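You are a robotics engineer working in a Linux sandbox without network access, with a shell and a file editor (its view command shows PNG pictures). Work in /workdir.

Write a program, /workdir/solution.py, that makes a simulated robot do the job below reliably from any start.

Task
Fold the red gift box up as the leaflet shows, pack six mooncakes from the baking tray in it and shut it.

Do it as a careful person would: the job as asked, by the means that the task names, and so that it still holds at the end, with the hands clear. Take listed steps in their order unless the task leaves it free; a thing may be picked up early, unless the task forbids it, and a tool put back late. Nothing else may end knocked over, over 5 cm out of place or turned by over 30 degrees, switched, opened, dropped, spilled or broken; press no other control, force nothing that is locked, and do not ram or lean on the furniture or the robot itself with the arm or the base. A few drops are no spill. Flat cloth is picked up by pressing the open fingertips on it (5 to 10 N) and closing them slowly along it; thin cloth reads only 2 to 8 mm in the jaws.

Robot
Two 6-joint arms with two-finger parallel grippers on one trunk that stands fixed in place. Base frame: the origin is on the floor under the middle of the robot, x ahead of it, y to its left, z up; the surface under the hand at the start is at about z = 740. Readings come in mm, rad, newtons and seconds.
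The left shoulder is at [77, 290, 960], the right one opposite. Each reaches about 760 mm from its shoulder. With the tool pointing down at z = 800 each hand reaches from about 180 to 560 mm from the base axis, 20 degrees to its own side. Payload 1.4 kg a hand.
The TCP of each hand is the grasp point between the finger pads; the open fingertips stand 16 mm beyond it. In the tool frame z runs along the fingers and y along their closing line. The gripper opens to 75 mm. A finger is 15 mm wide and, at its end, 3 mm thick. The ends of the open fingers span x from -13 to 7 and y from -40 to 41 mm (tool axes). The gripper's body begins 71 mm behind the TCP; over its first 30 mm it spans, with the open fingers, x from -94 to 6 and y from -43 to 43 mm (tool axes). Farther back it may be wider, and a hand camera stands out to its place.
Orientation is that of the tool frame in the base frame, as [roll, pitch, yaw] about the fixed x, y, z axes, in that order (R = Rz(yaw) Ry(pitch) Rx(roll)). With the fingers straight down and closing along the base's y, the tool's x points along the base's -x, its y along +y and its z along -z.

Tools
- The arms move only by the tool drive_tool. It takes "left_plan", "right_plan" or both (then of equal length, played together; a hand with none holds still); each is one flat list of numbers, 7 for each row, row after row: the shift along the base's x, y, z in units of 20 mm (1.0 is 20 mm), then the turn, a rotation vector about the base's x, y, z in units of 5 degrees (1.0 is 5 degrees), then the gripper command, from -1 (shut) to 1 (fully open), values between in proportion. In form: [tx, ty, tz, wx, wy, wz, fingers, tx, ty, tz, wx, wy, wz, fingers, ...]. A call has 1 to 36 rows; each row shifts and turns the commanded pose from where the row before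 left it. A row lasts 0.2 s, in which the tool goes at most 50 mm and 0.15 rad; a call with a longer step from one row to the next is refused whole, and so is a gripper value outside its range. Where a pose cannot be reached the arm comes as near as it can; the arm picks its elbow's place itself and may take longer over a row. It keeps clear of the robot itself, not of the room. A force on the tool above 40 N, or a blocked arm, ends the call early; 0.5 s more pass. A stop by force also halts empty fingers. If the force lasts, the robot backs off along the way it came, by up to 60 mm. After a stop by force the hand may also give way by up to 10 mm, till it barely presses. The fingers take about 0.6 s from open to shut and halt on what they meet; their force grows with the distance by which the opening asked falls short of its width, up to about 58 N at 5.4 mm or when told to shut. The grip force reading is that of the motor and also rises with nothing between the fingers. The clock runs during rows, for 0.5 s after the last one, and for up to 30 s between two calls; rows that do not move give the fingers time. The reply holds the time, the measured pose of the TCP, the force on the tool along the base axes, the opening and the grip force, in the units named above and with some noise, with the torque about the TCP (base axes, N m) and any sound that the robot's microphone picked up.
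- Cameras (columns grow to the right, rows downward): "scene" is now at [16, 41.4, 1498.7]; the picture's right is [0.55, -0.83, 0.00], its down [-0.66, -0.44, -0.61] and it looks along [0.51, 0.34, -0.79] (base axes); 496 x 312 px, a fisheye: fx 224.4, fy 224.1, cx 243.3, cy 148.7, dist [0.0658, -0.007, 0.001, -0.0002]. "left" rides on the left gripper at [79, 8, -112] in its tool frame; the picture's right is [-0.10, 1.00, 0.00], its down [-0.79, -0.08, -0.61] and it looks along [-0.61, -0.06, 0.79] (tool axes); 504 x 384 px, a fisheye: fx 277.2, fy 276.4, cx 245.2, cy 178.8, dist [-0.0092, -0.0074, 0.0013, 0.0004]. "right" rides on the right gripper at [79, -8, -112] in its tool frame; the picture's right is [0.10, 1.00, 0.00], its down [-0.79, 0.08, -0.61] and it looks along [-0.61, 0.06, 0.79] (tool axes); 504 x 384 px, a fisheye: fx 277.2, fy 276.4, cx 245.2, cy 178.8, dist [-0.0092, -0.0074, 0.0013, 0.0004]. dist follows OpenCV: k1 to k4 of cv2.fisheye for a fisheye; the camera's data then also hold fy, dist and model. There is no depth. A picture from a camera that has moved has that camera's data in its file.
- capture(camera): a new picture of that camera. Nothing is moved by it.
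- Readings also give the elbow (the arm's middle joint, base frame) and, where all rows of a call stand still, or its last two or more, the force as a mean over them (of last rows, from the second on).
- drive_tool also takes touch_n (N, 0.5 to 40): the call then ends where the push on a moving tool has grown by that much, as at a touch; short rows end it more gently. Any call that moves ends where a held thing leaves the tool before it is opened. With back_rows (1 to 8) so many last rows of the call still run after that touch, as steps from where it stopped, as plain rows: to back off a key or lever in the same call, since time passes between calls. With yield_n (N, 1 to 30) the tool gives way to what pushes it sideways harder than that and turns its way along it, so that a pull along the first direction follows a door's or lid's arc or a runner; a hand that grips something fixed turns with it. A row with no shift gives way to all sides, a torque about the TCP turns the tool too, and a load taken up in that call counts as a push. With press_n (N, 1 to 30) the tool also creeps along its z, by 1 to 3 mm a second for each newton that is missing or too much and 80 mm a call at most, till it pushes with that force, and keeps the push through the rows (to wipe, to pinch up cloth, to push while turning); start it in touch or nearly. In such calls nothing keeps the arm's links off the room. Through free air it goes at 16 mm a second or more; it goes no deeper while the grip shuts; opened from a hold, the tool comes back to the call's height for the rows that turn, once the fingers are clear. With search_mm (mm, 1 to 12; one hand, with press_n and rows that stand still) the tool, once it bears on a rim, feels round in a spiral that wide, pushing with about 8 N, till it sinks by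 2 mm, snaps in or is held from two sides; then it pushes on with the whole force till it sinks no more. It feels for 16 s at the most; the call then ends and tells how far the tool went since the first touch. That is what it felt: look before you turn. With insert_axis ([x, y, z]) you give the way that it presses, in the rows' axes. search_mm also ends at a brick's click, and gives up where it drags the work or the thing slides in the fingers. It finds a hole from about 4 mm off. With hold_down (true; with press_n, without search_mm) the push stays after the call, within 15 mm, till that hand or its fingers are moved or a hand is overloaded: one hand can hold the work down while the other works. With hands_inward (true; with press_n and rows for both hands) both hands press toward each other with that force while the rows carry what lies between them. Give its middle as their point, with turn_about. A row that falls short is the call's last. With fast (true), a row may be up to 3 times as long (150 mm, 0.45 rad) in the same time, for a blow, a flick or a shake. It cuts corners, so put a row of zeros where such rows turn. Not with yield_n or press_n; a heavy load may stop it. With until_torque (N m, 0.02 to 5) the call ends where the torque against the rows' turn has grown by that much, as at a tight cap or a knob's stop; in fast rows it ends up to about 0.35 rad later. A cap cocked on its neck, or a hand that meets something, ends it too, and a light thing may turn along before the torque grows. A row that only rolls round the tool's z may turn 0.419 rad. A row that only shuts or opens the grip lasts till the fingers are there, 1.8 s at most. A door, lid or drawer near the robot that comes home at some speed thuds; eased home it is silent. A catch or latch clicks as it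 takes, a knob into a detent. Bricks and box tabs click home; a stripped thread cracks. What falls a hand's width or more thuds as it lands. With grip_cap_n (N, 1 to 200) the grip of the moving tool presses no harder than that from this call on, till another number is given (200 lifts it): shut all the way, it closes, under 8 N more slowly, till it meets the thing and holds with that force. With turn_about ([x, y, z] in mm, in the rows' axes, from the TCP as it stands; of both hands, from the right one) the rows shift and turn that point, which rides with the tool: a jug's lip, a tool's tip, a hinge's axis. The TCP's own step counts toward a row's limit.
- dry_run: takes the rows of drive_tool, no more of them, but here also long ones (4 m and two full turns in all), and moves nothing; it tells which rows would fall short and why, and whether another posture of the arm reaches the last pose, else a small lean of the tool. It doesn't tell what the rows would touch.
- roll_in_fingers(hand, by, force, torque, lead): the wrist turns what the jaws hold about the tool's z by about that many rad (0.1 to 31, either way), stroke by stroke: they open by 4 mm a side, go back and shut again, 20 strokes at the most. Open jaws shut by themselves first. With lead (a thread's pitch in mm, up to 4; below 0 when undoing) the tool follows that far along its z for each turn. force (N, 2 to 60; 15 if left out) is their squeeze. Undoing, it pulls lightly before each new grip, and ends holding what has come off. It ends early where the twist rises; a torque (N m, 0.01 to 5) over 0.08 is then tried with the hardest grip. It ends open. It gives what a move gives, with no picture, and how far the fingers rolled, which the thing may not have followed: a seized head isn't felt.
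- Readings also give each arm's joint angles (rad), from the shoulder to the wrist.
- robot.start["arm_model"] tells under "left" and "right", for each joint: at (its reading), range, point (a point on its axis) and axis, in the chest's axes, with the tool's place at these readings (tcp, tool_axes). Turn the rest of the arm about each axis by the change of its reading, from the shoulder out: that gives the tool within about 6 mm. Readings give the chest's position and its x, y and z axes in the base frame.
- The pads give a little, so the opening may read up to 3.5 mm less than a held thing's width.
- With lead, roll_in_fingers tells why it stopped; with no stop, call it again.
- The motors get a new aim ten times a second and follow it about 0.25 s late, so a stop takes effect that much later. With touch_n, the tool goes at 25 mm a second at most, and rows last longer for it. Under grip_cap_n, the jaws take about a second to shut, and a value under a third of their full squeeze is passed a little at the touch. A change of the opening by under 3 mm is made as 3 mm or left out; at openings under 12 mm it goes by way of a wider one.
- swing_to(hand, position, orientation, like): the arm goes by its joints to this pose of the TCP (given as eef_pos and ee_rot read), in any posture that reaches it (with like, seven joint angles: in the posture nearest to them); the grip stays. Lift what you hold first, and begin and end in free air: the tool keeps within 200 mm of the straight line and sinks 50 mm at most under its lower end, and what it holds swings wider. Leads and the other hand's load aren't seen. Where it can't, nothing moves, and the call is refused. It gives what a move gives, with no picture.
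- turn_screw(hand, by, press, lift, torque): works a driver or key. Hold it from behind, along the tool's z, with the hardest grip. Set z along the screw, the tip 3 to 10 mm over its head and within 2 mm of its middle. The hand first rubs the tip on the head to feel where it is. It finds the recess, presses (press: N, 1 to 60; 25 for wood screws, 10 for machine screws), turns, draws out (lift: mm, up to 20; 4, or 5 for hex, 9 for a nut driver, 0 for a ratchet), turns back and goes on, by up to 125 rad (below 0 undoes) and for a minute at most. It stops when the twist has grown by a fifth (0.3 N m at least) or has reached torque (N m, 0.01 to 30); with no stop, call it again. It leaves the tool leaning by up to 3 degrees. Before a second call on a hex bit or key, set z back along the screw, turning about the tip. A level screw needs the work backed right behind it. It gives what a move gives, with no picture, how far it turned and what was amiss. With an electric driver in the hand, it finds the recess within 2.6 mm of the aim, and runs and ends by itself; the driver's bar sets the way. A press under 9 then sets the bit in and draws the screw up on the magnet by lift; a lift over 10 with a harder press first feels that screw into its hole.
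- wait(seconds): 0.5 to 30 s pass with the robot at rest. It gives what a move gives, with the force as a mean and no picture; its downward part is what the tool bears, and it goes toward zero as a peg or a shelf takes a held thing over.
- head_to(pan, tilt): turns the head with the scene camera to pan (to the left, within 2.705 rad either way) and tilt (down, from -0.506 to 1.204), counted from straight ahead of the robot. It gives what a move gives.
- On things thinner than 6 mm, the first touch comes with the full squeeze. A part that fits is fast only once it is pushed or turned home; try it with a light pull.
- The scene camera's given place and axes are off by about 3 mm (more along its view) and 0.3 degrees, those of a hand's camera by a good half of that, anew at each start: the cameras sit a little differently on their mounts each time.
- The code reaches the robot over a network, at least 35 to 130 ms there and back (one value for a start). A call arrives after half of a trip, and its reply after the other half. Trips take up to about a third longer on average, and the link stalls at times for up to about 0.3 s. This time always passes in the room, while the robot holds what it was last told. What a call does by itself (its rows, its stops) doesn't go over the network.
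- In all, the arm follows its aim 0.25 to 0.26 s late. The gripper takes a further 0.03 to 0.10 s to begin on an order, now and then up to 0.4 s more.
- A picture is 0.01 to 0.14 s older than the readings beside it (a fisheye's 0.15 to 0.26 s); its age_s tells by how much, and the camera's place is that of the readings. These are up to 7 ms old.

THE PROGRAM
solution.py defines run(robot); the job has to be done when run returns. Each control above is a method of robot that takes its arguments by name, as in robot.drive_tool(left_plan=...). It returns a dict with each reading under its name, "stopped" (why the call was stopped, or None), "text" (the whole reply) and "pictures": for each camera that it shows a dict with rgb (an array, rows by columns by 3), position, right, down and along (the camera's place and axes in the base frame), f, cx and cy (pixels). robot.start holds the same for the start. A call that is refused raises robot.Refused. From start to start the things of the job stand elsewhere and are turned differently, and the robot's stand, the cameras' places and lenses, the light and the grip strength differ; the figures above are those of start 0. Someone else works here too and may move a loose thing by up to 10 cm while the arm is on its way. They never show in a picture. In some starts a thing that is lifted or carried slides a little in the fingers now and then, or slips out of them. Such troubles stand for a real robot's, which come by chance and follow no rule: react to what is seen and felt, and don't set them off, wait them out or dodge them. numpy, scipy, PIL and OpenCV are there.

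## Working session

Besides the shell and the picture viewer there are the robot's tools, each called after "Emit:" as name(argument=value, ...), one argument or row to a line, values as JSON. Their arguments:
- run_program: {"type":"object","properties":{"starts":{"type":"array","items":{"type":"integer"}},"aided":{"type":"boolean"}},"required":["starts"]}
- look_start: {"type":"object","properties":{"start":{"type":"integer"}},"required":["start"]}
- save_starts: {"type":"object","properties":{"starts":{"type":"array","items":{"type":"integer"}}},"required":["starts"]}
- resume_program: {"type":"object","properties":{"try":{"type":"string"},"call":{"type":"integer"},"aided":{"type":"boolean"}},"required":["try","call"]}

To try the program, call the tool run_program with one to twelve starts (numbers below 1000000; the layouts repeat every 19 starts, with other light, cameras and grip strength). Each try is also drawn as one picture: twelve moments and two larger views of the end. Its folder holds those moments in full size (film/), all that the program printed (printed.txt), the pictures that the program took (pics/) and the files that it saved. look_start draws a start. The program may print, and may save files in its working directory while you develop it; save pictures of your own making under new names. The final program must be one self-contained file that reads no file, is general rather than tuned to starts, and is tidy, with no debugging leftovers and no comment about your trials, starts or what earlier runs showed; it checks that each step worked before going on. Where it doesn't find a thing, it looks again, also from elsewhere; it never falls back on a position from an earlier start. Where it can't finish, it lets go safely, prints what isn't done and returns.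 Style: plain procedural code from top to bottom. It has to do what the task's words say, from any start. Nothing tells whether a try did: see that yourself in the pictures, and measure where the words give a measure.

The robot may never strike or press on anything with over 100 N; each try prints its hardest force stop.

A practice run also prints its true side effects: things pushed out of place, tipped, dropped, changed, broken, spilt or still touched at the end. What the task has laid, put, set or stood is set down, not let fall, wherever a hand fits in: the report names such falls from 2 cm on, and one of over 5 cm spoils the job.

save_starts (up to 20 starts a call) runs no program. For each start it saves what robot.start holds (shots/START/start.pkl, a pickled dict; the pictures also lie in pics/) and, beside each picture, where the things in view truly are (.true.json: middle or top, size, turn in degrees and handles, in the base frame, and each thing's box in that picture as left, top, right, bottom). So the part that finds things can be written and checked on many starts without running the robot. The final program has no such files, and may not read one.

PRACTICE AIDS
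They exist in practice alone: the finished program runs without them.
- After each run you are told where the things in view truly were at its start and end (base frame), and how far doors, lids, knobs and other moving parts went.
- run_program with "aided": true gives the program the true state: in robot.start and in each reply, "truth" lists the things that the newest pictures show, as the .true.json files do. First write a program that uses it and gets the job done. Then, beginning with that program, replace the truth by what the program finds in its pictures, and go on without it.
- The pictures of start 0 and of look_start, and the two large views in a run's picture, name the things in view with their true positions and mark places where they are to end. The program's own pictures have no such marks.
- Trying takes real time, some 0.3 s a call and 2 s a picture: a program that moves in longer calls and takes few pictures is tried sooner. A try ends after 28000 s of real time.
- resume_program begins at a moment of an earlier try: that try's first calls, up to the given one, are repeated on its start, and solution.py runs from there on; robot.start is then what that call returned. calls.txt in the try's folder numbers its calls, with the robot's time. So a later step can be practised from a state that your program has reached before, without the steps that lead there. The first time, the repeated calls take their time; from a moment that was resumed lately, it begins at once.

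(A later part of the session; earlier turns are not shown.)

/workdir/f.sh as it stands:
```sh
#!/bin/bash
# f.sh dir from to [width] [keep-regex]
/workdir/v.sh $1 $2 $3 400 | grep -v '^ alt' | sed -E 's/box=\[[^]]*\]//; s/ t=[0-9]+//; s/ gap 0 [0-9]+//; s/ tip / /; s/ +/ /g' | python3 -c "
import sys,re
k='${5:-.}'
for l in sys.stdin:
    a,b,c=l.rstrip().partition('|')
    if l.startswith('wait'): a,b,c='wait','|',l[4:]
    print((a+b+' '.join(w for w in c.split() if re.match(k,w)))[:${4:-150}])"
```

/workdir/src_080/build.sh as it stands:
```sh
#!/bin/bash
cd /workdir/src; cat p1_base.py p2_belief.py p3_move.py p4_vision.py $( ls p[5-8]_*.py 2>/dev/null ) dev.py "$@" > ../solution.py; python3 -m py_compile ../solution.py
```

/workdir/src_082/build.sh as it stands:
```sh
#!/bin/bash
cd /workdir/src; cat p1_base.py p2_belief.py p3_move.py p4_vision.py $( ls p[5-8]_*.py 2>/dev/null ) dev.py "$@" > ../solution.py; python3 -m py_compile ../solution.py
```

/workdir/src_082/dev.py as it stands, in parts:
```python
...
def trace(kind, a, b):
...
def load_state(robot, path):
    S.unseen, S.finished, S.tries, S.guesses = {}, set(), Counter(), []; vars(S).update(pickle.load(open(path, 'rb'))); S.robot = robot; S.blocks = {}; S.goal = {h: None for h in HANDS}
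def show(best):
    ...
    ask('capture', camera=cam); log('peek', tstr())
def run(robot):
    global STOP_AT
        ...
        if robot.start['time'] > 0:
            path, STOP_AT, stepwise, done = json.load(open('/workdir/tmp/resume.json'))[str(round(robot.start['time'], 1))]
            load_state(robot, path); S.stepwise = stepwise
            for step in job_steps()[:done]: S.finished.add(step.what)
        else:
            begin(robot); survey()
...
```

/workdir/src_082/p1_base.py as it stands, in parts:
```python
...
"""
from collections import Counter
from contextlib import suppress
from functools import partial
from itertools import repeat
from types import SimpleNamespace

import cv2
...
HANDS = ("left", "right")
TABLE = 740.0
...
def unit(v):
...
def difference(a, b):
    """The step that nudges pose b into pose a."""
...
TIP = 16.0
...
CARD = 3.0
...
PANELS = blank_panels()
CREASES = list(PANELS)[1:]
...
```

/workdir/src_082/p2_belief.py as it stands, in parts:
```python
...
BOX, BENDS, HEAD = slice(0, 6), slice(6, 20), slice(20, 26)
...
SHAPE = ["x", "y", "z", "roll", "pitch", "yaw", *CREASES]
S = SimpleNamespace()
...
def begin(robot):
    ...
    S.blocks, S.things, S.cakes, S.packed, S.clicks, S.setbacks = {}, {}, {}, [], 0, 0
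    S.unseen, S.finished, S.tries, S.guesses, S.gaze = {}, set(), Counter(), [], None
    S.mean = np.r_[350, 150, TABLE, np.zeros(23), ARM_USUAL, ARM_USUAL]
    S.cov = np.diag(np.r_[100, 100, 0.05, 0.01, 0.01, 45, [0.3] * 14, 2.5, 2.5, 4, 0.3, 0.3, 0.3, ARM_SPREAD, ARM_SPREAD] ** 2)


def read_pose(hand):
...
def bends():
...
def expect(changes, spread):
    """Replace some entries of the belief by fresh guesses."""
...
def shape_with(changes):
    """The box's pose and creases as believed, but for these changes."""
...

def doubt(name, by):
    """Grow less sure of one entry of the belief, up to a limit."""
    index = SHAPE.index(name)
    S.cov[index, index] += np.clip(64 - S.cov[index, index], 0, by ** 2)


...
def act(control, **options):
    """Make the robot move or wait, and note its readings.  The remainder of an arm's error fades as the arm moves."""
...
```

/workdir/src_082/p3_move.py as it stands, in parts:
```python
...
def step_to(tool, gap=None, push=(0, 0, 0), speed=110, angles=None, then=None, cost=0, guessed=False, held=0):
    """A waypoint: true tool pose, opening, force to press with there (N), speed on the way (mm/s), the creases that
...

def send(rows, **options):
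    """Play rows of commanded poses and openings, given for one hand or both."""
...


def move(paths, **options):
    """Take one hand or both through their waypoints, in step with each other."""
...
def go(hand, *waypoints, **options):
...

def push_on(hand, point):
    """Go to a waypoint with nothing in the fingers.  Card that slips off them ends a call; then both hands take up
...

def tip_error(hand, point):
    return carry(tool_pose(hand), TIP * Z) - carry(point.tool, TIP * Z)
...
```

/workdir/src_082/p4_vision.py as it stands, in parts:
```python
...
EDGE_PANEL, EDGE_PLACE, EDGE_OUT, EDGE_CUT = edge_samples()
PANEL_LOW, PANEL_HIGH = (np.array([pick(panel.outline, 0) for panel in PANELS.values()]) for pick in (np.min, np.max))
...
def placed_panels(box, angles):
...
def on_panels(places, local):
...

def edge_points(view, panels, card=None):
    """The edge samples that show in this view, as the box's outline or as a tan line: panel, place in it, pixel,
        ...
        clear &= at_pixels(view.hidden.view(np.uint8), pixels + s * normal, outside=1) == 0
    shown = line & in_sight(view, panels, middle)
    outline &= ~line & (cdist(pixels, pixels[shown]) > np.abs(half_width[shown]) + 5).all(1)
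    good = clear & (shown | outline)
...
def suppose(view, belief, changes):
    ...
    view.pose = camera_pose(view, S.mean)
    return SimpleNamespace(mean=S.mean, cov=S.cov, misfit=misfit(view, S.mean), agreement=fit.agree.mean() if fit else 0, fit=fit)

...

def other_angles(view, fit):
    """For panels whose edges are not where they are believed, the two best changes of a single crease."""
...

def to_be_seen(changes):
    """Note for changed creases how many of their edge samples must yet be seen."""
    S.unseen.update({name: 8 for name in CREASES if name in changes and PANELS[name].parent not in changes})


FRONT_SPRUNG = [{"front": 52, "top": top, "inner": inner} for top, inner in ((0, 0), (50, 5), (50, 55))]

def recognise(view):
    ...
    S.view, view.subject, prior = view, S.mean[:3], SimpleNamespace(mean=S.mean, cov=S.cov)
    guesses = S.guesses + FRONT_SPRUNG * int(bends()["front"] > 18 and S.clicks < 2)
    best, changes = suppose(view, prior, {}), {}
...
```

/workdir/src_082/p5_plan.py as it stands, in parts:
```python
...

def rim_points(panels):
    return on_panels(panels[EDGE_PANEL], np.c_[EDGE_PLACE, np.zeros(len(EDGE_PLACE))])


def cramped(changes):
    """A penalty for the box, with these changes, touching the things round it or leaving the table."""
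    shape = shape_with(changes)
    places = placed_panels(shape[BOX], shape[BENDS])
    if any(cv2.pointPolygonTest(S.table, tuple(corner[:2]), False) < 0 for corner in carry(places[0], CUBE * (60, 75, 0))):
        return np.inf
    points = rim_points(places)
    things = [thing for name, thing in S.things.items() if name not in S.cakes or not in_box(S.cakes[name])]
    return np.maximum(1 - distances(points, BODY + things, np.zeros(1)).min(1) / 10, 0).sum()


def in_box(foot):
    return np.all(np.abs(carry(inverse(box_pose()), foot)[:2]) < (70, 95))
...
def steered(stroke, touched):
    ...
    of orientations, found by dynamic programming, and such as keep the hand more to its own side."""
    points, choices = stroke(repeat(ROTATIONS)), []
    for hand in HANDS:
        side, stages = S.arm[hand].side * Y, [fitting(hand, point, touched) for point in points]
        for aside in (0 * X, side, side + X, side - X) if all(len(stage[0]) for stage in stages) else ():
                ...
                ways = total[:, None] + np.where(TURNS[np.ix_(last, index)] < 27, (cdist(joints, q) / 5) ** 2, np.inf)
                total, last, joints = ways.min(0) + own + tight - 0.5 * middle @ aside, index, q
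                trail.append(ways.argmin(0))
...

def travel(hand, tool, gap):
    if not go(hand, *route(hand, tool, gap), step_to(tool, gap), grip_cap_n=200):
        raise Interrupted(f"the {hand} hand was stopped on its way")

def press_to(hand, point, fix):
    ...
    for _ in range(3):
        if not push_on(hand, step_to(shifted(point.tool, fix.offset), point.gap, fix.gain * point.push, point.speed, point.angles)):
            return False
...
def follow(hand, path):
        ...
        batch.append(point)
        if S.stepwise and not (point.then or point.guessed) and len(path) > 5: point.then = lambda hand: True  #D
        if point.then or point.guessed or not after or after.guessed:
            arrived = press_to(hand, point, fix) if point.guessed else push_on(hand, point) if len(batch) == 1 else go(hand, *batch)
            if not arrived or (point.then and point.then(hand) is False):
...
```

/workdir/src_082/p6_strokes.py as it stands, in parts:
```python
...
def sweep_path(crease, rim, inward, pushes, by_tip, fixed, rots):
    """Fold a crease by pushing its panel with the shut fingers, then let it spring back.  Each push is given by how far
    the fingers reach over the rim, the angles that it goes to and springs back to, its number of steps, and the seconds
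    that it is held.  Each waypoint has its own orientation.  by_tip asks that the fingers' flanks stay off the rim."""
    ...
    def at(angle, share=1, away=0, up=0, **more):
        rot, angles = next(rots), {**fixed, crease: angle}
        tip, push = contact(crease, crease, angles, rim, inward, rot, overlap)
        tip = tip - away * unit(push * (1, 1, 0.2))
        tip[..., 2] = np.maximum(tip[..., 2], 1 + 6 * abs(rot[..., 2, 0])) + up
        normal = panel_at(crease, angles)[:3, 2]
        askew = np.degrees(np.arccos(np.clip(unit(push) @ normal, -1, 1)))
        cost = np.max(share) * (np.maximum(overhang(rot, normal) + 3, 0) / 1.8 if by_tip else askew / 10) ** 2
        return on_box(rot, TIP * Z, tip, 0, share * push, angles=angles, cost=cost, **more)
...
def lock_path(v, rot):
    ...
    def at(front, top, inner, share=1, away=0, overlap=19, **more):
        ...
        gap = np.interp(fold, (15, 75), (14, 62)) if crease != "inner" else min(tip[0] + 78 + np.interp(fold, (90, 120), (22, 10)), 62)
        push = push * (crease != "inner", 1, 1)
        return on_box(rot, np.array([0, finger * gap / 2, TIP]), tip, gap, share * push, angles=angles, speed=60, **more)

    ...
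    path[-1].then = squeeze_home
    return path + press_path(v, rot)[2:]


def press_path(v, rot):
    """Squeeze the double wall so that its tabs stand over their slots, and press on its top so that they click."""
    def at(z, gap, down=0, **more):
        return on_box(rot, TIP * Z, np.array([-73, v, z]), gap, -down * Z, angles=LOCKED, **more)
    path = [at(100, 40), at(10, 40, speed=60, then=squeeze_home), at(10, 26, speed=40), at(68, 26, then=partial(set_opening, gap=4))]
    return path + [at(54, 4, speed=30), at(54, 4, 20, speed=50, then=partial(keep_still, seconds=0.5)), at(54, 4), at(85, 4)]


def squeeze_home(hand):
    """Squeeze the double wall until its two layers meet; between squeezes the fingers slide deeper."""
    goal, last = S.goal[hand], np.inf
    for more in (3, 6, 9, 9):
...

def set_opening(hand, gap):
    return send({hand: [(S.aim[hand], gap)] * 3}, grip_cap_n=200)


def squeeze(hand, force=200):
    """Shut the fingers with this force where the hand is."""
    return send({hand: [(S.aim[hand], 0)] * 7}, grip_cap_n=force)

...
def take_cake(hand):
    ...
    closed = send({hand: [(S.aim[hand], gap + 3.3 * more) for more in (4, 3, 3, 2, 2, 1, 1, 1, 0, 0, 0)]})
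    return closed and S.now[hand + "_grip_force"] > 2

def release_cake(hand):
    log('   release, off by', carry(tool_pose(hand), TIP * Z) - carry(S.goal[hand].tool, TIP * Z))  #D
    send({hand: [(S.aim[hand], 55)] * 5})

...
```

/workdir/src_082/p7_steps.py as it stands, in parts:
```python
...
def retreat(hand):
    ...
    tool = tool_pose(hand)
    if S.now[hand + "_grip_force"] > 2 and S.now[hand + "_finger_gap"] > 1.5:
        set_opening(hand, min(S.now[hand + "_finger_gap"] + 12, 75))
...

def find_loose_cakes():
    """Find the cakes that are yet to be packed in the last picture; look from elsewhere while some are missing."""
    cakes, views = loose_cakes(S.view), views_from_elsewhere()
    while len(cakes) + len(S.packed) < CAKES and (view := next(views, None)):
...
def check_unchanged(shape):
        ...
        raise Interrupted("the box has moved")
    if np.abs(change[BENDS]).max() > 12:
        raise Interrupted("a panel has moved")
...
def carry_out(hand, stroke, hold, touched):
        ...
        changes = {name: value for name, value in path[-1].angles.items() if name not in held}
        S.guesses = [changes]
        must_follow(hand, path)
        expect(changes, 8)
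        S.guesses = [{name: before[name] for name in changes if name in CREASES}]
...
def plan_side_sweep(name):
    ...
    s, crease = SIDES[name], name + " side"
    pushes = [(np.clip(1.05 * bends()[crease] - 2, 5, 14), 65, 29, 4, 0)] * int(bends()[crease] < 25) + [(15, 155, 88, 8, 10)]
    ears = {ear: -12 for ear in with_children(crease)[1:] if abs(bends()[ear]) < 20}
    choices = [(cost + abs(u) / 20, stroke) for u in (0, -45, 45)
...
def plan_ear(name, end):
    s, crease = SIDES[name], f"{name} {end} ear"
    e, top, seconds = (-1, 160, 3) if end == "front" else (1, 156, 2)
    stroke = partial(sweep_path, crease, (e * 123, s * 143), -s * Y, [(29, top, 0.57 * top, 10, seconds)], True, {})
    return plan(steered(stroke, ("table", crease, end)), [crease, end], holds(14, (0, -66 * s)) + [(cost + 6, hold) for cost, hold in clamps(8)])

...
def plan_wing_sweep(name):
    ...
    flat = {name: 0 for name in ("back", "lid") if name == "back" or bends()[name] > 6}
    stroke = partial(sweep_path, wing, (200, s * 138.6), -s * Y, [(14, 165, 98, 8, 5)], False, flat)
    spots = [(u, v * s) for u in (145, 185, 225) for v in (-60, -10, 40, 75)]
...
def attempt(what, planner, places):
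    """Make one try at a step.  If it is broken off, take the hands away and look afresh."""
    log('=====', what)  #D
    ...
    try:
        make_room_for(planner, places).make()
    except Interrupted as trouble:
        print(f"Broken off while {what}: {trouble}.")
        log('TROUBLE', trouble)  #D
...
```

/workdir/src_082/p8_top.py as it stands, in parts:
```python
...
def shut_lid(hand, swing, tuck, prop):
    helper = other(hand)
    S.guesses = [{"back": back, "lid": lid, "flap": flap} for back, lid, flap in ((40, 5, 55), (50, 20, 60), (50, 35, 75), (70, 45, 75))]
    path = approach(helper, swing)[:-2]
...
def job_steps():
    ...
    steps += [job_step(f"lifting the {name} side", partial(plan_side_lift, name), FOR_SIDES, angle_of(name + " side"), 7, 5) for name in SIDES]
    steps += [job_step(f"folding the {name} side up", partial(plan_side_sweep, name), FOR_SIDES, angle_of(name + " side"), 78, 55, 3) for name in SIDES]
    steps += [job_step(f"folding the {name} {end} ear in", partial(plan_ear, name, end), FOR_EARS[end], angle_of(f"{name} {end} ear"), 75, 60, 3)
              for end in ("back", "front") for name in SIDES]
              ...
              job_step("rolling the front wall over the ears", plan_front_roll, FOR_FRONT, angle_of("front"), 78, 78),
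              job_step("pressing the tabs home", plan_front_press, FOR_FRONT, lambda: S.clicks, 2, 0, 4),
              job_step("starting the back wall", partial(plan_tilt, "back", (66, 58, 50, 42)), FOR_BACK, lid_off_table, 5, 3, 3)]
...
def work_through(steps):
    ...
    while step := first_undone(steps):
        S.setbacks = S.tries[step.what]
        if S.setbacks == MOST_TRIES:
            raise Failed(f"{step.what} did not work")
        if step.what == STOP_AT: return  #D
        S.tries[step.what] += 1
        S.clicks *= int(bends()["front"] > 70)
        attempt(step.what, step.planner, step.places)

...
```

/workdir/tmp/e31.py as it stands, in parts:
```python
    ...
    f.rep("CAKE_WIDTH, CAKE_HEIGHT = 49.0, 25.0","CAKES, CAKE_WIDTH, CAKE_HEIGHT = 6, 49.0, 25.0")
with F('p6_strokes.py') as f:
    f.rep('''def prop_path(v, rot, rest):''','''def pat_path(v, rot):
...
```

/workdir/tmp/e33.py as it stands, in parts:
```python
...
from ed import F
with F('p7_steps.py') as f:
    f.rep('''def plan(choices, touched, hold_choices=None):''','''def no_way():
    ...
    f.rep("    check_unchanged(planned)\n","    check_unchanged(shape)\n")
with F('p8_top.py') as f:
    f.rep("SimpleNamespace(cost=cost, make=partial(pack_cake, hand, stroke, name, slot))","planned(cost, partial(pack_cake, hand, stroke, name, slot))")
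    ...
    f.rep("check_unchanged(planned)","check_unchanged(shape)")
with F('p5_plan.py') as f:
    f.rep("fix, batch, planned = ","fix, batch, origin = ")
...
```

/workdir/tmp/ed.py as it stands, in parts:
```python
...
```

```bash
cd /workdir/src; cat > /workdir/tmp/e1.py <<'E'
import sys; sys.path.insert(0,'/workdir/tmp')
from ed import F
with F('p1_base.py') as f:
    f.rep("from collections import Counter\n", "import re\nfrom collections import Counter\n")
with F('p2_belief.py') as f:
    f.rep("    S.unseen, S.finished, S.tries, S.guesses, S.gaze = {}, set(), Counter(), [], None\n",
          "    S.unseen, S.finished, S.tries, S.guesses, S.gaze = {}, set(), Counter(), [], None\n    S.holding, S.worked = set(), set()\n")
    f.rep('''def doubt(name, by):
    """Grow less sure of one entry of the belief, up to a limit."""
    index = SHAPE.index(name)
    S.cov[index, index] += np.clip(64 - S.cov[index, index], 0, by ** 2)
''','''DOUBLE_WALL = {"top": 90, "inner": 89, "left front ear": 90, "right front ear": 90}


def locked(name):
    """Whether a crease is held fast inside the double wall."""
    return S.clicks >= 2 and name in DOUBLE_WALL


def doubt(name, by):
    """Grow less sure of one entry of the belief, up to a limit."""
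    index = SHAPE.index(name)
    if locked(name):
        expect({name: DOUBLE_WALL[name]}, 1)
    else:
        S.cov[index, index] += np.clip(64 - S.cov[index, index], 0, by ** 2)
''')
with F('p3_move.py') as f:
    f.cut("def send(rows", "def move(paths", '''def play(rows, **options):
    """Play rows of commanded poses and openings, given for one hand or both.  Returns how many were played in full."""
    steps = {}
    for hand, sequence in rows.items():
        poses = [S.aim[hand]] + [aim for aim, _ in sequence]
        steps[hand] = [difference(b, a) for a, b in zip(poses, poses[1:])]
    plans, sources = {hand: [] for hand in rows}, []
    for i in range(len(steps[hand])):
        pieces = int(max(max(np.linalg.norm(s[i][:3]) / 48, np.linalg.norm(s[i][3:]) / 8.3) for s in steps.values())) + 1
        sources += [i] * pieces
        for hand in rows:
            opening = np.clip(rows[hand][i][1] / 37.5 - 1, -1, 1)
            plans[hand] += [[*(steps[hand][i][:3] / 20 / pieces), *(steps[hand][i][3:] / 5 / pieces), opening]] * pieces
    for first in range(0, len(sources), 36):
        act("drive_tool", **{h + "_plan": np.ravel(p[first:first + 36]).tolist() for h, p in plans.items()}, **options)
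        if S.now["stopped"] or "out of reach" in S.now["text"]:
            for hand in HANDS if S.now["stopped"] else rows:
                S.aim[hand] = read_pose(hand)
                S.gap[hand] = S.gap[hand] if S.now[hand + "_grip_force"] > 2 else S.now[hand + "_finger_gap"]
            trace("drive", S.now, rows)  #D
            row = re.search(r"row (\\d+)", S.now["stopped"] or "")
            return sources[min(first + (int(row[1]) - 1 if row else 0), len(sources) - 1)]
    for hand, sequence in rows.items():
        S.aim[hand], S.gap[hand] = sequence[-1]
    trace("drive", S.now, rows)  #D
    return len(steps[hand])


def send(rows, **options):
    """Play rows, and tell whether they ran to their end.  Card that slips off fingers which were not meant to hold it
    ends a call, too; then both hands take up their work again."""
    idle = {hand: (S.aim[hand], S.gap[hand]) for hand in HANDS}
    for _ in range(4):
        count, played = len(next(iter(rows.values()))), play(rows, **options)
        stop = S.now["stopped"] or ""
        if played == count:
            return True
        if "left the tool" not in stop or any(hand in stop for hand in S.holding if f"({hand} hand)" in stop):
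            break
        rows, options = {hand: rows.get(hand, [idle[hand]] * count)[played:] for hand in HANDS}, {}
    S.goal = {hand: None if stop or hand in rows else goal for hand, goal in S.goal.items()}
    return False


''')
    f.rep('any(hand in stop for hand in S.holding if f"({hand} hand)" in stop)','any(f"({hand} hand)" in stop for hand in S.holding)')
    f.cut("def push_on(", "def tip_error", "")
with F('p4_vision.py') as f:
    f.rep('''def edge_points(view''','''def bordered(panels, points):
    """Whether each of these points, one for each edge sample, lies in another panel than the sample's own."""
    local = np.einsum("kji,nkj->nki", panels[:, :3, :3], points[:, None] - panels[:, :3, 3])
    inside = (np.abs(local[..., 2] - CARD / 2) < CARD) & (local[..., :2] > PANEL_LOW).all(-1) & (local[..., :2] < PANEL_HIGH).all(-1)
    return (inside & (np.arange(len(panels)) != EDGE_PANEL[:, None])).any(1)


def edge_points(view''')
    f.rep("    shown = line & in_sight(view, panels, middle)\n", "    shown = line & in_sight(view, panels, middle) & ~bordered(panels, point(EDGE_PLACE + 4.5 * EDGE_OUT, CARD / 2))\n")
    f.cut("def other_angles", "def to_be_seen", '''def rim_points(panels):
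    return on_panels(panels[EDGE_PANEL], np.c_[EDGE_PLACE, np.zeros(len(EDGE_PLACE))])


def other_angles(view, fit):
    """For panels whose edges are not where they are believed, the two best changes of a single crease."""
    astray = [name for name in CREASES if 3 * np.count_nonzero(~sightings(fit, [name])) > max(len(sightings(fit, [name])), 8)]
    now, options = bends(), []
    for name in {*astray, *(PANELS[name].parent for name in astray)} & S.worked - {"floor", "top"}:
        shapes = {angle: shape_with({name: angle}) for angle in range(-45 if "ear" in name else 0, 121, 5) if not locked(name)}
        options += sorted((misfit(view, shape) + 2 * abs(angle - now[name]), name, angle) for angle, shape in shapes.items()
                          if rim_points(placed_panels(shape[BOX], shape[BENDS]))[:, 2].min() > TABLE - 8)[:1]
    return [{name: angle} for _, name, angle in sorted(options) if abs(angle - now[name]) > 2][:2]


''')
    f.rep('''    S.unseen.update({name: 8 for name in CREASES if name in changes and PANELS[name].parent not in changes})''',
          '''    hidden = DOUBLE_WALL if bends()["front"] > 78 else ()
    S.unseen.update({name: 8 for name in CREASES if name in changes and PANELS[name].parent not in changes and name not in hidden})''')
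    f.rep('''    return SimpleNamespace(mean=S.mean, cov=S.cov, misfit=misfit(view, S.mean), agreement=fit.agree.mean() if fit else 0, fit=fit)''',
          '''    return SimpleNamespace(mean=S.mean, cov=S.cov, misfit=misfit(view, S.mean) + (15 * fit.surprise if fit else 0),
                           agreement=fit.agree.mean() if fit else 0, fit=fit)''')
    f.rep('''FRONT_SPRUNG = [{"front": 52, "top": top, "inner": inner} for top, inner in ((0, 0), (50, 5), (50, 55))]''',
          '''FRONT_SPRUNG = [{"front": 52, "top": top, "inner": inner} for top, inner in ((0, 0), (54, 5), (54, 28), (54, 60))]''')
    f.rep('''int(bends()["front"] > 18 and S.clicks < 2)''','''int("inner" in S.worked and S.clicks < 2)''')
with F('p5_plan.py') as f:
    f.cut("def rim_points", "def cramped", "")
    f.rep("if not push_on(hand, step_to(shifted", "if not go(hand, step_to(shifted")
    f.rep("push_on(hand, point) if len(batch) == 1 else go(hand, *batch)", "go(hand, *batch)")
    f.rep('''def travel(hand, tool, gap):
''','''def travel(hand, tool, gap):
    S.holding.discard(hand)
''')
    f.rep('''    points, choices = stroke(repeat(ROTATIONS)), []
''','''    points, choices = stroke(repeat(ROTATIONS)), []
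    whim = (ROTATIONS * np.random.default_rng(S.setbacks).normal(size=(3, 3))).sum((1, 2)) * 3 * max(S.setbacks - 1, 0)
''')
    f.rep("ways.min(0) + own + tight - 0.5", "ways.min(0) + own + whim[index] + tight - 0.5")
with F('p6_strokes.py') as f:
    f.rep("rim, inward, rot, overlap)\n        tip = tip - away * unit(push * (1, 1, 0.2))", "rim, inward, rot, np.interp(angle, (15, 60), overlap))\n        tip = tip - away * unit(push * (1, 1, 0.2))")
    f.rep("""the fingers reach over the rim, the angles""", """the fingers reach over the rim, early and late, the angles""")
    f.rep('''        askew = np.degrees(np.arccos(np.clip(unit(push) @ normal, -1, 1)))
''','''        askew = np.degrees(np.maximum(np.arccos(np.clip(unit(push) @ normal, -1, 1)), 0.85 * np.arcsin(np.clip(overhang(rot, normal) / 36, 0, 1))))
''')
    f.rep('''        push = push * (crease != "inner", 1, 1)
        return on_box(rot, np.array([0, finger * gap / 2, TIP]), tip, gap, share * push, angles=angles, speed=60, **more)''',
          '''        push = share * push * (crease != "inner", 1, 1) + np.interp(fold, (45, 75), (0, 2.5)) * min(share, 1) * X
        return on_box(rot, np.array([0, finger * gap / 2, TIP]), tip, gap, push, angles=angles, speed=60, **more)''')
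    f.rep("    return path + press_path(v, rot)[2:]", "    return path + press_path(v, rot)[1:]")
    f.cut("def press_path", "def squeeze_home", '''def press_path(v, rot):
    """Squeeze the double wall so that its tabs stand over their slots, draw them in by sliding down it, and press on
    its top so that they click."""
    def at(z, gap, down=0, **more):
        return on_box(rot, TIP * Z, np.array([-73, v, z]), gap, -down * Z, angles=LOCKED, **more)
    path = [at(100, 40), at(25, 26, speed=60, then=partial(squeeze, force=13)), at(8, 0, 24, speed=50), at(8, 0, speed=60),
            at(8, 26, speed=60), at(68, 26, then=partial(set_opening, gap=4))]
    return path + [at(54, 4, speed=30), at(54, 4, 20, speed=50, then=partial(keep_still, seconds=0.5)), at(54, 4), at(85, 4)]


''')
    f.rep('''def set_opening(hand, gap):
''','''def set_opening(hand, gap):
    S.holding.discard(hand)
''')
    f.rep('''    return send({hand: [(S.aim[hand], 0)] * 7}, grip_cap_n=force)''','''    shut = send({hand: [(S.aim[hand], 0)] * 7}, grip_cap_n=force)
    S.holding.add(hand)
    return shut''')
    f.rep('''    return closed and S.now[hand + "_grip_force"] > 2''','''    S.holding.add(hand)
    return closed and S.now[hand + "_grip_force"] > 2''')
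    f.rep('''    send({hand: [(S.aim[hand], 55)] * 5})''','''    S.holding.discard(hand)
    send({hand: [(S.aim[hand], 55)] * 5})''')
with F('p7_steps.py') as f:
    f.rep('''    if np.abs(change[BENDS]).max() > 12:''','''    if any(abs(by) > 12 for name, by in zip(CREASES, change[BENDS]) if name != "top" and (name != "inner" or bends()["front"] < 78)):''')
    f.rep('''        S.guesses = [changes]
        must_follow(hand, path)''','''        S.guesses = [changes]
        S.worked |= {*changes, *held, *(PANELS[name].parent for name in CREASES if name in changes)}
        must_follow(hand, path)''')
    f.rep('''pushes = [(np.clip(1.05 * bends()[crease] - 2, 5, 14), 65, 29, 4, 0)] * int(bends()[crease] < 25) + [(15, 155, 88, 8, 10)]''',
          '''pushes = [((np.clip(1.05 * bends()[crease] - 2, 5, 14), 14), 65, 29, 4, 0)] * int(bends()[crease] < 25) + [((15, 15), 158, 88, 8, 14)]''')
    f.rep("ears = {ear: -12 for", "ears = {ear: -18 for")
    f.rep('''(-1, 160, 3) if end == "front" else (1, 156, 2)''','''(-1, 144, 3) if end == "front" else (1, 152, 2)''')
    f.rep("[(29, top, 0.57 * top, 10, seconds)]", "[((34, 28), top, 0.57 * top, 10, seconds)]")
    f.rep('''steered(stroke, ("table", crease, end)), [crease, end],''','''steered(stroke, ("table", "floor", crease, end)), ["floor", crease, end],''')
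    f.rep("[(14, 165, 98, 8, 5)]", "[((14, 14), 165, 98, 8, 5)]")
    f.rep('''    if S.now[hand + "_grip_force"] > 2 and S.now[hand + "_finger_gap"] > 1.5:''','''    if hand in S.holding or S.now[hand + "_grip_force"] > 2 and S.now[hand + "_finger_gap"] > 1.5:''')
    f.rep('''        make_room_for(planner, places).make()
    except''','''        make_room_for(planner, places).make()
        return True
    except''')
    f.rep('''            find_loose_cakes()
            confirm()''','''            find_loose_cakes()
            confirm()
        return False''')
    f.rep('''"""Make one try at a step.  If it is broken off, take the hands away and look afresh."""''','''"""Make one try at a step, and tell whether it ran to its end.  If not, take the hands away and look afresh."""''')
with F('p8_top.py') as f:
    f.rep('''angle_of(name + " side"), 78, 55, 3)''','''angle_of(name + " side"), 82, 55, 2)''')
    f.rep('''angle_of(f"{name} {end} ear"), 75, 60, 3)''','''angle_of(f"{name} {end} ear"), 68, 55, 3)''')
    f.rep('''lambda: S.clicks, 2, 0, 4)''','''lambda: S.clicks, 2, 0, 5)''')
    f.rep('''        S.setbacks = S.tries[step.what]
        if S.setbacks == MOST_TRIES:''','''        S.setbacks = int(np.ceil(S.tries[step.what]))
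        if S.tries[step.what] >= MOST_TRIES:''')
    f.rep('''        S.tries[step.what] += 1
        S.clicks *= int(bends()["front"] > 70)
        attempt(step.what, step.planner, step.places)''','''        S.clicks *= int(bends()["front"] > 70)
        S.tries[step.what] += 1 if attempt(step.what, step.planner, step.places) else 0.6''')
    f.rep('''    S.guesses = [{"back": back, "lid": lid''','''    S.worked |= {"back", "lid", "flap"}
    S.guesses = [{"back": back, "lid": lid''')
with F('dev.py') as f:
    f.rep("S.unseen, S.finished, S.tries, S.guesses = {}, set(), Counter(), [];", "S.unseen, S.finished, S.tries, S.guesses, S.holding, S.worked = {}, set(), Counter(), [], set(), set(CREASES);")
E
python3 /workdir/tmp/e1.py && ./build.sh && grep -n "push_on" *.py; cat /workdir/tmp/t2.py | head -30
```

```text
exec(open('/workdir/tmp/vt.py').read())
trace=lambda *a:0; log=print
ims=[]
for a in sys.argv[1:]:
    d,n=a.split(':'); d='080_start'+d if len(d)<3 else d; view=getview(d,int(n)); view.subject=S.mean[:3]
    print(a, offs(view.truth,5)); prior=SimpleNamespace(mean=S.mean,cov=S.cov)
    b=suppose(view,prior,{}); ims.append(cv2.resize(draw(view,b.fit),(605,460),interpolation=cv2.INTER_AREA))
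    print('  ',[(short(c),int(sightings(b.fit,[c]).sum()),len(sightings(b.fit,[c]))) for c in CREASES if len(sightings(b.fit,[c]))], round(b.misfit))
    t=suppose(view,prior,{k:v for k,v in view.truth.items() if k in CREASES and abs(v-bends()[k])>5}); print('   truth',round(t.misfit),round(t.agreement,2))
    S.mean,S.cov=prior.mean,prior.cov; recognise(view); print('   ->',offs(view.truth,5))
while len(ims)%2: ims.append(0*ims[0])
cv2.imwrite('/workdir/tmp/a.png',np.vstack([np.hstack(ims[i:i+2]) for i in range(0,len(ims),2)]))
```

```bash
cd /workdir/src; python3 - <<'E'
import sys; sys.path.insert(0,'/workdir/tmp')
from ed import F
with F('dev.py') as f:
    f.rep("def run(robot):", '''_take_cake = take_cake
def take_cake(hand):
    if S.stepwise != 2: return _take_cake(hand)
    look(hand)
    gap = CAKE_WIDTH - 0.8 - CAKE_GIVE * CAKE_GRIP
    for more in (3, 2, 1, 0): send({hand: [(S.aim[hand], gap + 3.3 * more)] * 3})
    look(hand); S.holding.add(hand)
    return S.now[hand + "_grip_force"] > 2
def run(robot):''')
with F('p5_plan.py') as f:
    f.rep("if S.stepwise and not", "if S.stepwise == 1 and not")
E
./build.sh; cd ..; ls runs/082_start7/state_* | tr '\n' ' '; sed -n '575p' runs/082_start9/calls.txt; sed -n '456p;572p;574p' runs/082_start7/calls.txt; python3 - <<'E'
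import pickle
for f in ('082_start9/state_575','082_start7/state_456','082_start7/state_572','082_start7/state_574'):
    try:
        import sys; s=pickle.load(open(f'/workdir/runs/{f}.pkl','rb')); print(f,s['now']['time'],s['calls'],len(s['finished']))
    except Exception as e: print(f,e)
E
```

```text
runs/082_start7/state_112.pkl runs/082_start7/state_19.pkl runs/082_start7/state_295.pkl runs/082_start7/state_322.pkl runs/082_start7/state_383.pkl runs/082_start7/state_414.pkl runs/082_start7/state_43.pkl runs/082_start7/state_445.pkl runs/082_start7/state_456.pkl runs/082_start7/state_572.pkl runs/082_start7/state_615.pkl runs/082_start7/state_640.pkl runs/082_start7/state_660.pkl runs/082_start7/state_73.pkl 575 1342.9 s head_to
456 995.3 s capture
572 1226.8 s drive_tool
574 1233.0 s capture
082_start9/state_575 1342.9 575 21
082_start7/state_456 995.1 456 10
082_start7/state_572 1226.8 572 11
082_start7/state_574 [Errno 2] No such file or directory: '/workdir/runs/082_start7/state_574.pkl'
```

```bash
cd /workdir/src; python3 - <<'E'
import sys; sys.path.insert(0,'/workdir/tmp')
from ed import F
with F('dev.py') as f:
    f.rep("json.load(open('/workdir/tmp/resume.json'))[str(round(robot.start['time'], 1))]", "min(json.load(open('/workdir/tmp/resume.json')).items(), key=lambda e: abs(float(e[0]) - robot.start['time']))[1]")
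    f.rep("            for step in job_steps()[:done]: S.finished.add(step.what)", "            for step in job_steps()[:done]: S.finished.add(step.what)\n            S.tries = Counter()")
E
./build.sh; cat > /workdir/tmp/rs.py <<'E'
# rs.py DIR CALL STOP stepwise [done]
import sys,json,os
d,c,stop,sw=sys.argv[1:5]; p='/workdir/tmp/resume.json'
j=json.load(open(p)) if os.path.exists(p) else {}
t=open(f'/workdir/runs/{d}/calls.txt').read().split('\n')[int(c)-1].split(); assert t[0]==c,t
j={k:v for k,v in j.items() if abs(float(k)-float(t[1]))>0.5}
j[t[1]]=[f'/workdir/runs/{d}/state_{c}.pkl',None if stop=='-' else stop,int(sw),int(sys.argv[5]) if len(sys.argv)>5 else 0]
assert os.path.exists(j[t[1]][0]); json.dump(j,open(p,'w')); print(t[1],j[t[1]])
E
rm -f /workdir/tmp/resume.json; python3 /workdir/tmp/rs.py 082_start9 575 'packing mooncake 4' 2;  python3 /workdir/tmp/rs.py 082_start7 572 'starting the back wall' 1; python3 /workdir/tmp/rs.py 082_start7 456 'starting the back wall' 1
```

```text
1342.9 ['/workdir/runs/082_start9/state_575.pkl', 'packing mooncake 4', 2, 0]
1226.8 ['/workdir/runs/082_start7/state_572.pkl', 'starting the back wall', 1, 0]
995.3 ['/workdir/runs/082_start7/state_456.pkl', 'starting the back wall', 1, 0]
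```

Emit:
resume_program(
  try="082_start9",
  call=575,
  aided=true,
)

```text
start 9: the program ran to its end; ended at 1708 s after 166 calls; force stops 0; side effects: none; picture: runs/083_start9/film.png
truly, at the start (base frame, mm): red gift box middle [385.0, 110.0, 741.0], turned -25.0 degrees; mooncake middle [613.0, -220.0, 756.0], turned -133.0 degrees; red gift box inside top [386.0, 112.0, 743.0], turned -25.0 degrees; mooncake middle [668.0, -162.0, 756.0], turned -116.0 degrees; mooncake middle [555.0, -166.0, 756.0], turned -99.0 degrees; mooncake middle [497.0, -111.0, 756.0], turned -65.0 degrees; mooncake middle [552.0, -52.0, 756.0], turned -48.0 degrees; mooncake middle [610.0, -107.0, 756.0], turned -82.0 degrees; red gift box left front ear middle [227.0, 71.0, 741.0], turned to -0.0 degrees (shut 90.0, open 0.0); red gift box front wall middle [342.0, 19.0, 741.0], turned to -0.0 degrees (shut 90.0, open 0.0); red gift box left side middle [271.0, 164.0, 741.0], turned to 0.0 degrees (shut 90.0, open 0.0); red gift box wall top middle [330.0, -6.0, 741.0], turned to -0.0 degrees (shut 90.0, open 0.0); red gift box inner wall middle [318.0, -31.0, 741.0], turned to -0.0 degrees (shut 90.0, open 0.0); red gift box left back ear middle [314.0, 255.0, 741.0], turned to 0.0 degrees (shut 90.0, open 0.0); red gift box back wall middle [428.0, 202.0, 741.0], turned to -0.0 degrees (shut 90.0, open 0.0); red gift box right front ear middle [455.0, -36.0, 741.0], turned to -0.0 degrees (shut 90.0, open 0.0)
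truly, at the end (base frame, mm): red gift box middle [383.0, 147.0, 741.0], turned -53.0 degrees; mooncake middle [369.0, 208.0, 755.0], turned 176.0 degrees; red gift box inside top [385.0, 148.0, 743.0], turned -53.0 degrees; mooncake middle [438.0, 117.0, 755.0], turned 142.0 degrees; mooncake middle [404.0, 162.0, 755.0], turned -128.0 degrees; mooncake middle [497.0, -111.0, 756.0], turned -65.0 degrees; mooncake middle [552.0, -53.0, 756.0], turned -48.0 degrees; mooncake middle [610.0, -107.0, 756.0], turned -81.0 degrees; gift box leaflet middle [246.0, 591.0, 873.0], turned -46.0 degrees; red gift box left lid wing middle [462.0, 324.0, 825.0], turned to 100.9 degrees (shut 90.0, open 0.0); red gift box left side middle [322.0, 227.0, 766.0], turned to 90.2 degrees (shut 90.0, open 0.0); red gift box left back ear middle [397.0, 250.0, 766.0], turned to 88.6 degrees (shut 90.0, open 0.0); red gift box lid flap middle [573.0, 291.0, 867.0], turned to 50.9 degrees (shut 90.0, open 0.0); red gift box left front ear middle [281.0, 160.0, 766.0], turned to 89.6 degrees (shut 90.0, open 0.0); red gift box lid middle [524.0, 254.0, 808.0], turned to -0.4 degrees (shut 90.0, open 0.0); red gift box back wall middle [461.0, 206.0, 755.0], turned to 33.7 degrees (shut 90.0, open 0.0)
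truly, parts that move: red gift box left front ear turns from 90 (shut) to 0 (open) degrees: -0 at the start, -68.4 to 163.3 on the way, 89.6 at the end; red gift box front wall turns from 90 (shut) to 0 (open) degrees: -0 at the start, -0 to 91 on the way, 89.4 at the end; red gift box left side turns from 90 (shut) to 0 (open) degrees: 0 at the start, 0 to 157.7 on the way, 90.2 at the end; red gift box wall top turns from 90 (shut) to 0 (open) degrees: -0 at the start, -0 to 97.5 on the way, 89.7 at the end; red gift box inner wall turns from 90 (shut) to 0 (open) degrees: -0 at the start, -0 to 108.3 on the way, 89.4 at the end; red gift box left back ear turns from 90 (shut) to 0 (open) degrees: 0 at the start, -68.4 to 158.2 on the way, 88.6 at the end; red gift box back wall turns from 90 (shut) to 0 (open) degrees: -0 at the start, -1.3 to 85.6 on the way, 33.7 at the end; red gift box right front ear turns from 90 (shut) to 0 (open) degrees: -0 at the start, -11.2 to 161.6 on the way, 89.6 at the end
Broken off while packing mooncake 2: a panel has moved.
Broken off while packing mooncake 2: a panel has moved.
```

```bash
cd /workdir; ./s.sh 083_start9 | cut -c1-150; ./f.sh 083_start9 575 760 130 'xx' | grep -v -e place -e 'gap 7[45]' -e 'gap 65' | cut -c1-130 | head -70
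```

```text
#0 pm2 !phm@593 | rs=92 ~lfe=111/90 ~lbe=116/89
#596 pm2 |  ~lfe=111/90 ~lbe=116/89
#626 pm2 !phm@648 | rw=103 ~top=48/90
#651 pm2 |  ~top=50/90
#681 pm3 |  ~top=50/90
#707 pm3 |  ~lfe=113/90
FINISHED
#576 r [36 -415 93] e [-2 -1 3] [] F [-9 4 0] gap 71 0 |
#577 look right n=120 ok=0.97 chi=3 mis=-75 box [382 150 38] err [-0 3 1] |
#583 look right n=115 ok=0.97 chi=2 mis=-172 box [382 150 38] err [-0 3 1] |
#584 r [44 -418 17] e [-1 1 2] [] F [-0 -0 1] gap 55 0 |
#585 r [44 -418 17] e [-0 1 2] [] F [0 0 1] gap 51 0 |
#586 r [44 -418 16] e [-0 1 1] [] F [0 -1 1] gap 48 0 |
#587 r [44 -418 15] e [-0 1 1] [] F [1 -1 1] gap 45 10 stopped in row 3 (right hand): the held thing left the tool; the commanded 
#588 r [44 -418 15] e [-0 1 1] [] F [-6 4 1] gap 45 9 |
#589 look right n=114 ok=0.98 chi=0 mis=-170 box [382 150 38] err [-0 3 1] |
#590 r [17 1 74] e [-4 -0 -2] [] F [-4 -1 -0] gap 45 10 |
#591 look right n=140 ok=0.90 chi=2 mis=-1191 box [381 150 37] err [-1 3 0] OFF top=36/90 inner=84/89 lbe=116/89 |
#592 r [45 -417 15] e [-1 2 1] [] F [-0 0 0] gap 45 10 |
 release, off by [-2 1 1]
#593 r [46 -417 15] e [-0 1 0] [] F [0 -0 1] gap 54 0 |
TROUBLE a panel has moved
#594 r [9 -417 64] e [-1 2 -8] [] F [-0 0 -0] gap 54 0 |
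#596 look scene n=404 ok=0.99 chi=0 mis=5892 box [381 151 37] err [-1 4 0] OFF lfe=111/90 lbe=116/89 |
===== packing mooncake 2
#602 r [39 -416 94] e [0 -3 4] [] F [-6 3 0] gap 72 0 |
#603 look right n=119 ok=0.99 chi=1 mis=-100 box [382 150 37] err [-1 3 0] OFF lbe=116/89 |
#610 look right n=114 ok=0.98 chi=14 mis=-130 box [382 150 38] err [-1 3 1] OFF lbe=116/89 |
#611 r [44 -416 15] e [-2 0 0] [] F [-3 1 1] gap 55 0 |
#612 r [44 -416 15] e [-2 0 1] [] F [-4 1 1] gap 52 0 |
#613 r [44 -416 15] e [-2 0 0] [] F [-3 2 0] gap 48 0 |
#614 r [44 -416 15] e [-2 0 0] [] F [-3 1 2] gap 46 6 |
#615 look right n=114 ok=0.25 chi=1 mis=81 box [382 150 38] err [-1 3 1] OFF lbe=116/89 |
#616 r [19 0 74] e [-2 -1 -3] [] F [-3 -2 0] gap 46 6 |
#617 look right n=143 ok=0.89 chi=2 mis=-1099 box [381 151 37] err [-2 4 0] OFF top=37/90 inner=84/89 lbe=116/89 |
#618 r [19 -0 74] e [-1 -1 0] [] F [3 0 0] gap 46 6 |
#619 r [20 1 74] e [-0 0 1] [] F [-2 -1 -0] gap 46 6 |
#620 r [22 1 73] e [0 0 -0] [] F [-6 -0 1] gap 46 6 |
#621 r [19 0 13] e [-2 -1 0] [] F [-0 -0 1] gap 46 6 |
 release, off by [-1 -2 0]
#622 r [19 0 12] e [-2 -1 0] [] F [-2 -1 1] gap 55 0 |
#623 r [18 0 85] e [-2 -1 -7] [] F [-0 0 -2] gap 55 0 |
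#624 look right n=145 ok=0.88 chi=1 mis=-1326 box [381 150 37] err [-1 3 0] OFF top=37/90 inner=84/89 lbe=116/89 |
 in box [24 57]
 in box [12 -1]
#626 look scene n=397 ok=0.99 chi=1 mis=5918 box [381 150 37] err [-1 3 0] OFF lfe=111/90 lbe=116/89 |
===== packing mooncake 2
#630 l [14 -2 87] e [1 0 -1] [] F [0 -1 0] gap 72 0 |
#631 look left n=152 ok=0.90 chi=8 mis=-1423 box [381 150 37] err [-1 3 0] OFF top=44/90 inner=78/89 lbe=115/89 |
#638 look left n=91 ok=0.91 chi=4 mis=-1489 box [381 150 37] err [-1 3 0] OFF front=95/89 top=44/90 inner=78/89 |
#639 l [10 -1 13] e [-0 1 -0] [] F [0 -0 1] gap 55 0 |
#640 l [10 -1 12] e [-0 1 -0] [] F [0 1 0] gap 52 0 |
#641 l [10 -1 12] e [-0 1 -1] [] F [0 0 1] gap 48 0 |
#642 l [10 -1 12] e [-0 1 -1] [] F [0 0 0] gap 45 5 |
#643 look left n=105 ok=0.87 chi=6 mis=-1504 box [381 150 37] err [-1 3 0] OFF front=95/89 top=44/90 inner=78/89 |
#644 l [27 -60 74] e [-0 0 -1] [] F [-2 4 -1] gap 45 6 |
#645 look left n=126 ok=0.77 chi=9 mis=-811 box [378 150 38] err [-4 3 1] OFF front=93/89 top=47/90 inner=75/89 |
#646 look scene n=257 ok=1.00 chi=8 mis=5158 box [380 150 38] err [-2 3 1] OFF top=48/90 inner=73/89 |
#647 l [7 -2 12] e [-3 0 -1] [] F [-1 0 1] gap 45 6 |
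 release, off by [-3 -1 -1]
#648 l [7 -2 12] e [-4 1 -1] [] F [-0 -1 1] gap 55 0 |
TROUBLE a panel has moved
#649 l [20 4 77] e [-0 -0 -2] [] F [-0 -1 -2] gap 55 0 |
#651 look scene n=404 ok=0.99 chi=0 mis=5720 box [381 150 38] err [-1 3 1] OFF top=48/90 |
===== packing mooncake 2
#655 l [11 4 86] e [0 1 -1] [] F [0 0 0] gap 72 0 |
#656 look left n=118 ok=0.93 chi=1 mis=-1495 box [382 150 38] err [-1 3 1] OFF top=48/90 rfe=99/90 |
#664 look left n=103 ok=0.81 chi=2 mis=-509 box [382 150 38] err [-1 3 1] OFF top=48/90 |
#665 l [10 2 12] e [-0 1 -1] [] F [-0 -0 0] gap 55 0 |
#666 l [10 3 12] e [-0 1 -1] [] F [0 0 0] gap 52 0 |
#667 l [10 3 11] e [-0 1 -2] [] F [-0 1 0] gap 48 0 |
#668 l [10 3 11] e [-0 1 -2] [] F [0 1 1] gap 45 5 |
#669 look left n=105 ok=0.82 chi=1 mis=-283 box [382 150 38] err [-1 3 1] OFF top=48/90 |
#670 l [26 -63 74] e [-1 -0 -1] [] F [0 -0 0] gap 45 5 |
#671 look left n=128 ok=0.84 chi=4 mis=-885 box [379 151 37] err [-3 4 0] OFF top=49/90 inner=73/89 |
#672 l [27 -62 70] e [-0 -0 -2] [] F [2 -4 -1] gap 45 5 |
#673 l [27 -61 69] e [-0 1 -3] [] F [0 -2 -1] gap 45 5 |
```

```bash
cd /workdir; grep -E '^#(58[4-8]|61[1-4]|6(39|4[0-2])|66[5-8]) ' runs/083_start9/log.txt | sed -E 's/tip.*gap/gap/; s/\|.*//' | tr '\n' ';'; echo; grep -l -i "cake" runs/*/log.txt runs/*/printed.txt 2>/dev/null | tr '\n' ' '; for d in runs/0[4-7]*; do if grep -q "def take_cake" $d/solution.py 2>/dev/null; then echo $d $(awk '/^def take_cake/,/^def release/' $d/solution.py | md5sum | cut -c1-6); fi; done | awk '!s[$2]++'
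```

```text
#584 t=1377 r gap 55.9 0.1  ;#585 t=1378 r gap 51.8 0.2  ;#586 t=1379 r gap 48.8 0.5  ;#587 t=1380 r gap 45.5 10.3 stopped in row 3 (right hand): the held thing left the tool; the commanded pose is now the measured one ;#588 t=1381 l gap 75.1 0.0  ;#588 t=1381 r gap 45.5 9.8  ;#611 t=1446 r gap 55.1 0.0  ;#612 t=1447 r gap 52.2 0.1  ;#613 t=1448 r gap 48.8 0.0  ;#614 t=1449 r gap 46.2 6.4  ;#639 t=1512 l gap 55.1 0.1  ;#640 t=1513 l gap 52.2 0.1  ;#641 t=1514 l gap 48.8 0.1  ;#642 t=1515 l gap 45.9 5.7  ;#665 t=1576 l gap 55.1 0.1  ;#666 t=1578 l gap 52.2 0.1  ;#667 t=1579 l gap 48.8 0.1  ;#668 t=1580 l gap 45.9 5.5  ;
runs/070_start2/log.txt runs/071_start2/log.txt runs/072_start2/log.txt runs/073_start2/log.txt runs/074_start2/log.txt runs/082_start9/log.txt runs/083_start9/log.txt runs/082_start9/printed.txt runs/083_start9/printed.txt runs/070_start2 235a35
runs/073_start2 d182e3
runs/074_start2 2d7b5f
```

```bash
cd /workdir; for d in 070 073 074; do echo == $d; awk '/^def take_cake/,/^def release/' runs/${d}_start2/solution.py | head -12; done; for d in 070 071 072 073 074; do echo == $d; grep -o -E 'gap [34][0-9]\.[0-9] [0-9.]+' runs/${d}_start2/log.txt | uniq | head -24 | tr '\n' ';'; grep -c "left the tool" runs/${d}_start2/log.txt; done; grep -n "cap" runs/071_start2/solution.py runs/072_start2/solution.py | grep -v capture | cut -c1-200
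```

```text
== 070
def take_cake(hand):
    squeeze(hand, CAKE_GRIP, 0.5)
    return abs(S.now[hand + "_finger_gap"] - CAKE_WIDTH) < 8


def release_cake(hand):
== 073
def take_cake(hand):
    """Close on a cake just so far that it is held without a dent."""
    gap = CAKE_WIDTH - 0.8 - CAKE_GIVE * CAKE_GRIP
    for _ in range(3):
        send({hand: [(S.aim[hand], gap)] * 5})
        lacking = CAKE_GRIP - S.now[hand + "_grip_force"]
        if lacking < 1.2:
            return True
        gap -= CAKE_GIVE * lacking
        send({hand: [(S.aim[hand], gap + 7)] * 2})
    return False

== 074
def take_cake(hand):
    """Close on a cake step by step, just so far that it is held without a dent."""
    gap = CAKE_WIDTH - 0.8 - CAKE_GIVE * CAKE_GRIP
    closed = send({hand: [(S.aim[hand], gap + 3.3 * more) for more in (4, 3, 3, 2, 2, 1, 1, 1, 0, 0, 0)]})
    return closed and S.now[hand + "_grip_force"] > 2


def release_cake(hand):
== 070
gap 43.7 0.0;gap 44.1 0.0;gap 43.5 6.5;gap 43.5 6.0;gap 43.5 6.6;gap 43.5 6.9;gap 43.5 7.2;gap 43.5 6.8;gap 43.5 6.4;gap 43.5 7.1;gap 43.5 6.3;gap 43.5 6.2;gap 43.5 6.8;gap 47.0 2.3;gap 47.0 2.4;gap 47.0 2.8;gap 47.0 2.5;gap 47.0 2.8;gap 47.0 2.5;gap 47.0 2.3;gap 47.0 2.5;gap 47.0 2.0;gap 47.0 2.8;gap 47.0 2.6;0
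== 071
gap 47.2 1.5;gap 47.2 1.6;gap 47.2 2.2;gap 47.2 1.7;gap 47.5 2.3;gap 47.5 2.5;gap 47.5 2.1;gap 43.9 1.6;gap 46.0 3.7;gap 46.0 3.2;gap 46.0 4.0;gap 46.0 4.1;gap 47.2 2.2;1
== 072
gap 47.5 2.5;gap 47.5 3.1;gap 47.5 2.2;gap 47.5 2.5;gap 46.0 4.5;gap 46.0 4.7;gap 46.0 4.4;gap 46.0 4.5;gap 46.0 4.4;gap 44.5 7.6;gap 44.5 7.8;gap 44.5 6.9;gap 44.5 7.5;gap 44.5 7.9;gap 44.5 7.8;gap 47.2 2.1;gap 34.9 0.1;1
== 073
gap 46.0 5.9;gap 46.0 5.3;gap 46.0 5.7;gap 46.0 6.0;gap 45.4 6.7;gap 45.8 5.2;gap 45.8 4.7;gap 45.8 4.1;gap 45.8 4.6;gap 45.8 4.3;gap 45.8 5.0;gap 45.8 4.5;gap 45.1 0.0;gap 41.4 5.6;gap 41.4 5.5;gap 41.4 5.7;gap 41.4 5.2;gap 46.0 5.1;gap 46.0 5.5;gap 46.0 5.8;gap 46.0 5.2;gap 46.4 4.0;gap 46.4 4.7;gap 46.4 4.3;2
== 074
gap 46.0 6.0;gap 46.0 5.5;gap 46.0 5.6;gap 46.0 5.9;gap 46.0 5.1;gap 45.8 4.3;gap 45.8 4.9;gap 45.8 5.0;gap 45.8 4.8;gap 46.2 3.9;gap 46.2 3.6;gap 46.2 3.4;gap 46.2 3.6;gap 46.2 3.8;gap 46.2 3.7;gap 46.0 5.3;gap 46.0 5.0;gap 46.0 5.3;gap 46.0 5.2;gap 46.0 5.4;gap 46.0 3.9;gap 46.0 3.7;gap 46.0 3.8;gap 46.0 4.4;0
runs/071_start2/solution.py:996:    if not go(hand, *route(hand, tool, gap), step_to(tool, gap), grip_cap_n=200):
runs/071_start2/solution.py:1308:    send({hand: [(S.aim[hand], gap)] * 3}, grip_cap_n=200)
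runs/071_start2/solution.py:1313:    send({hand: [(S.aim[hand], 0)] * 7}, grip_cap_n=force)
runs/072_start2/solution.py:996:    if not go(hand, *route(hand, tool, gap), step_to(tool, gap), grip_cap_n=200):
runs/072_start2/solution.py:1308:    send({hand: [(S.aim[hand], gap)] * 3}, grip_cap_n=200)
runs/072_start2/solution.py:1313:    send({hand: [(S.aim[hand], 0)] * 7}, grip_cap_n=force)
```

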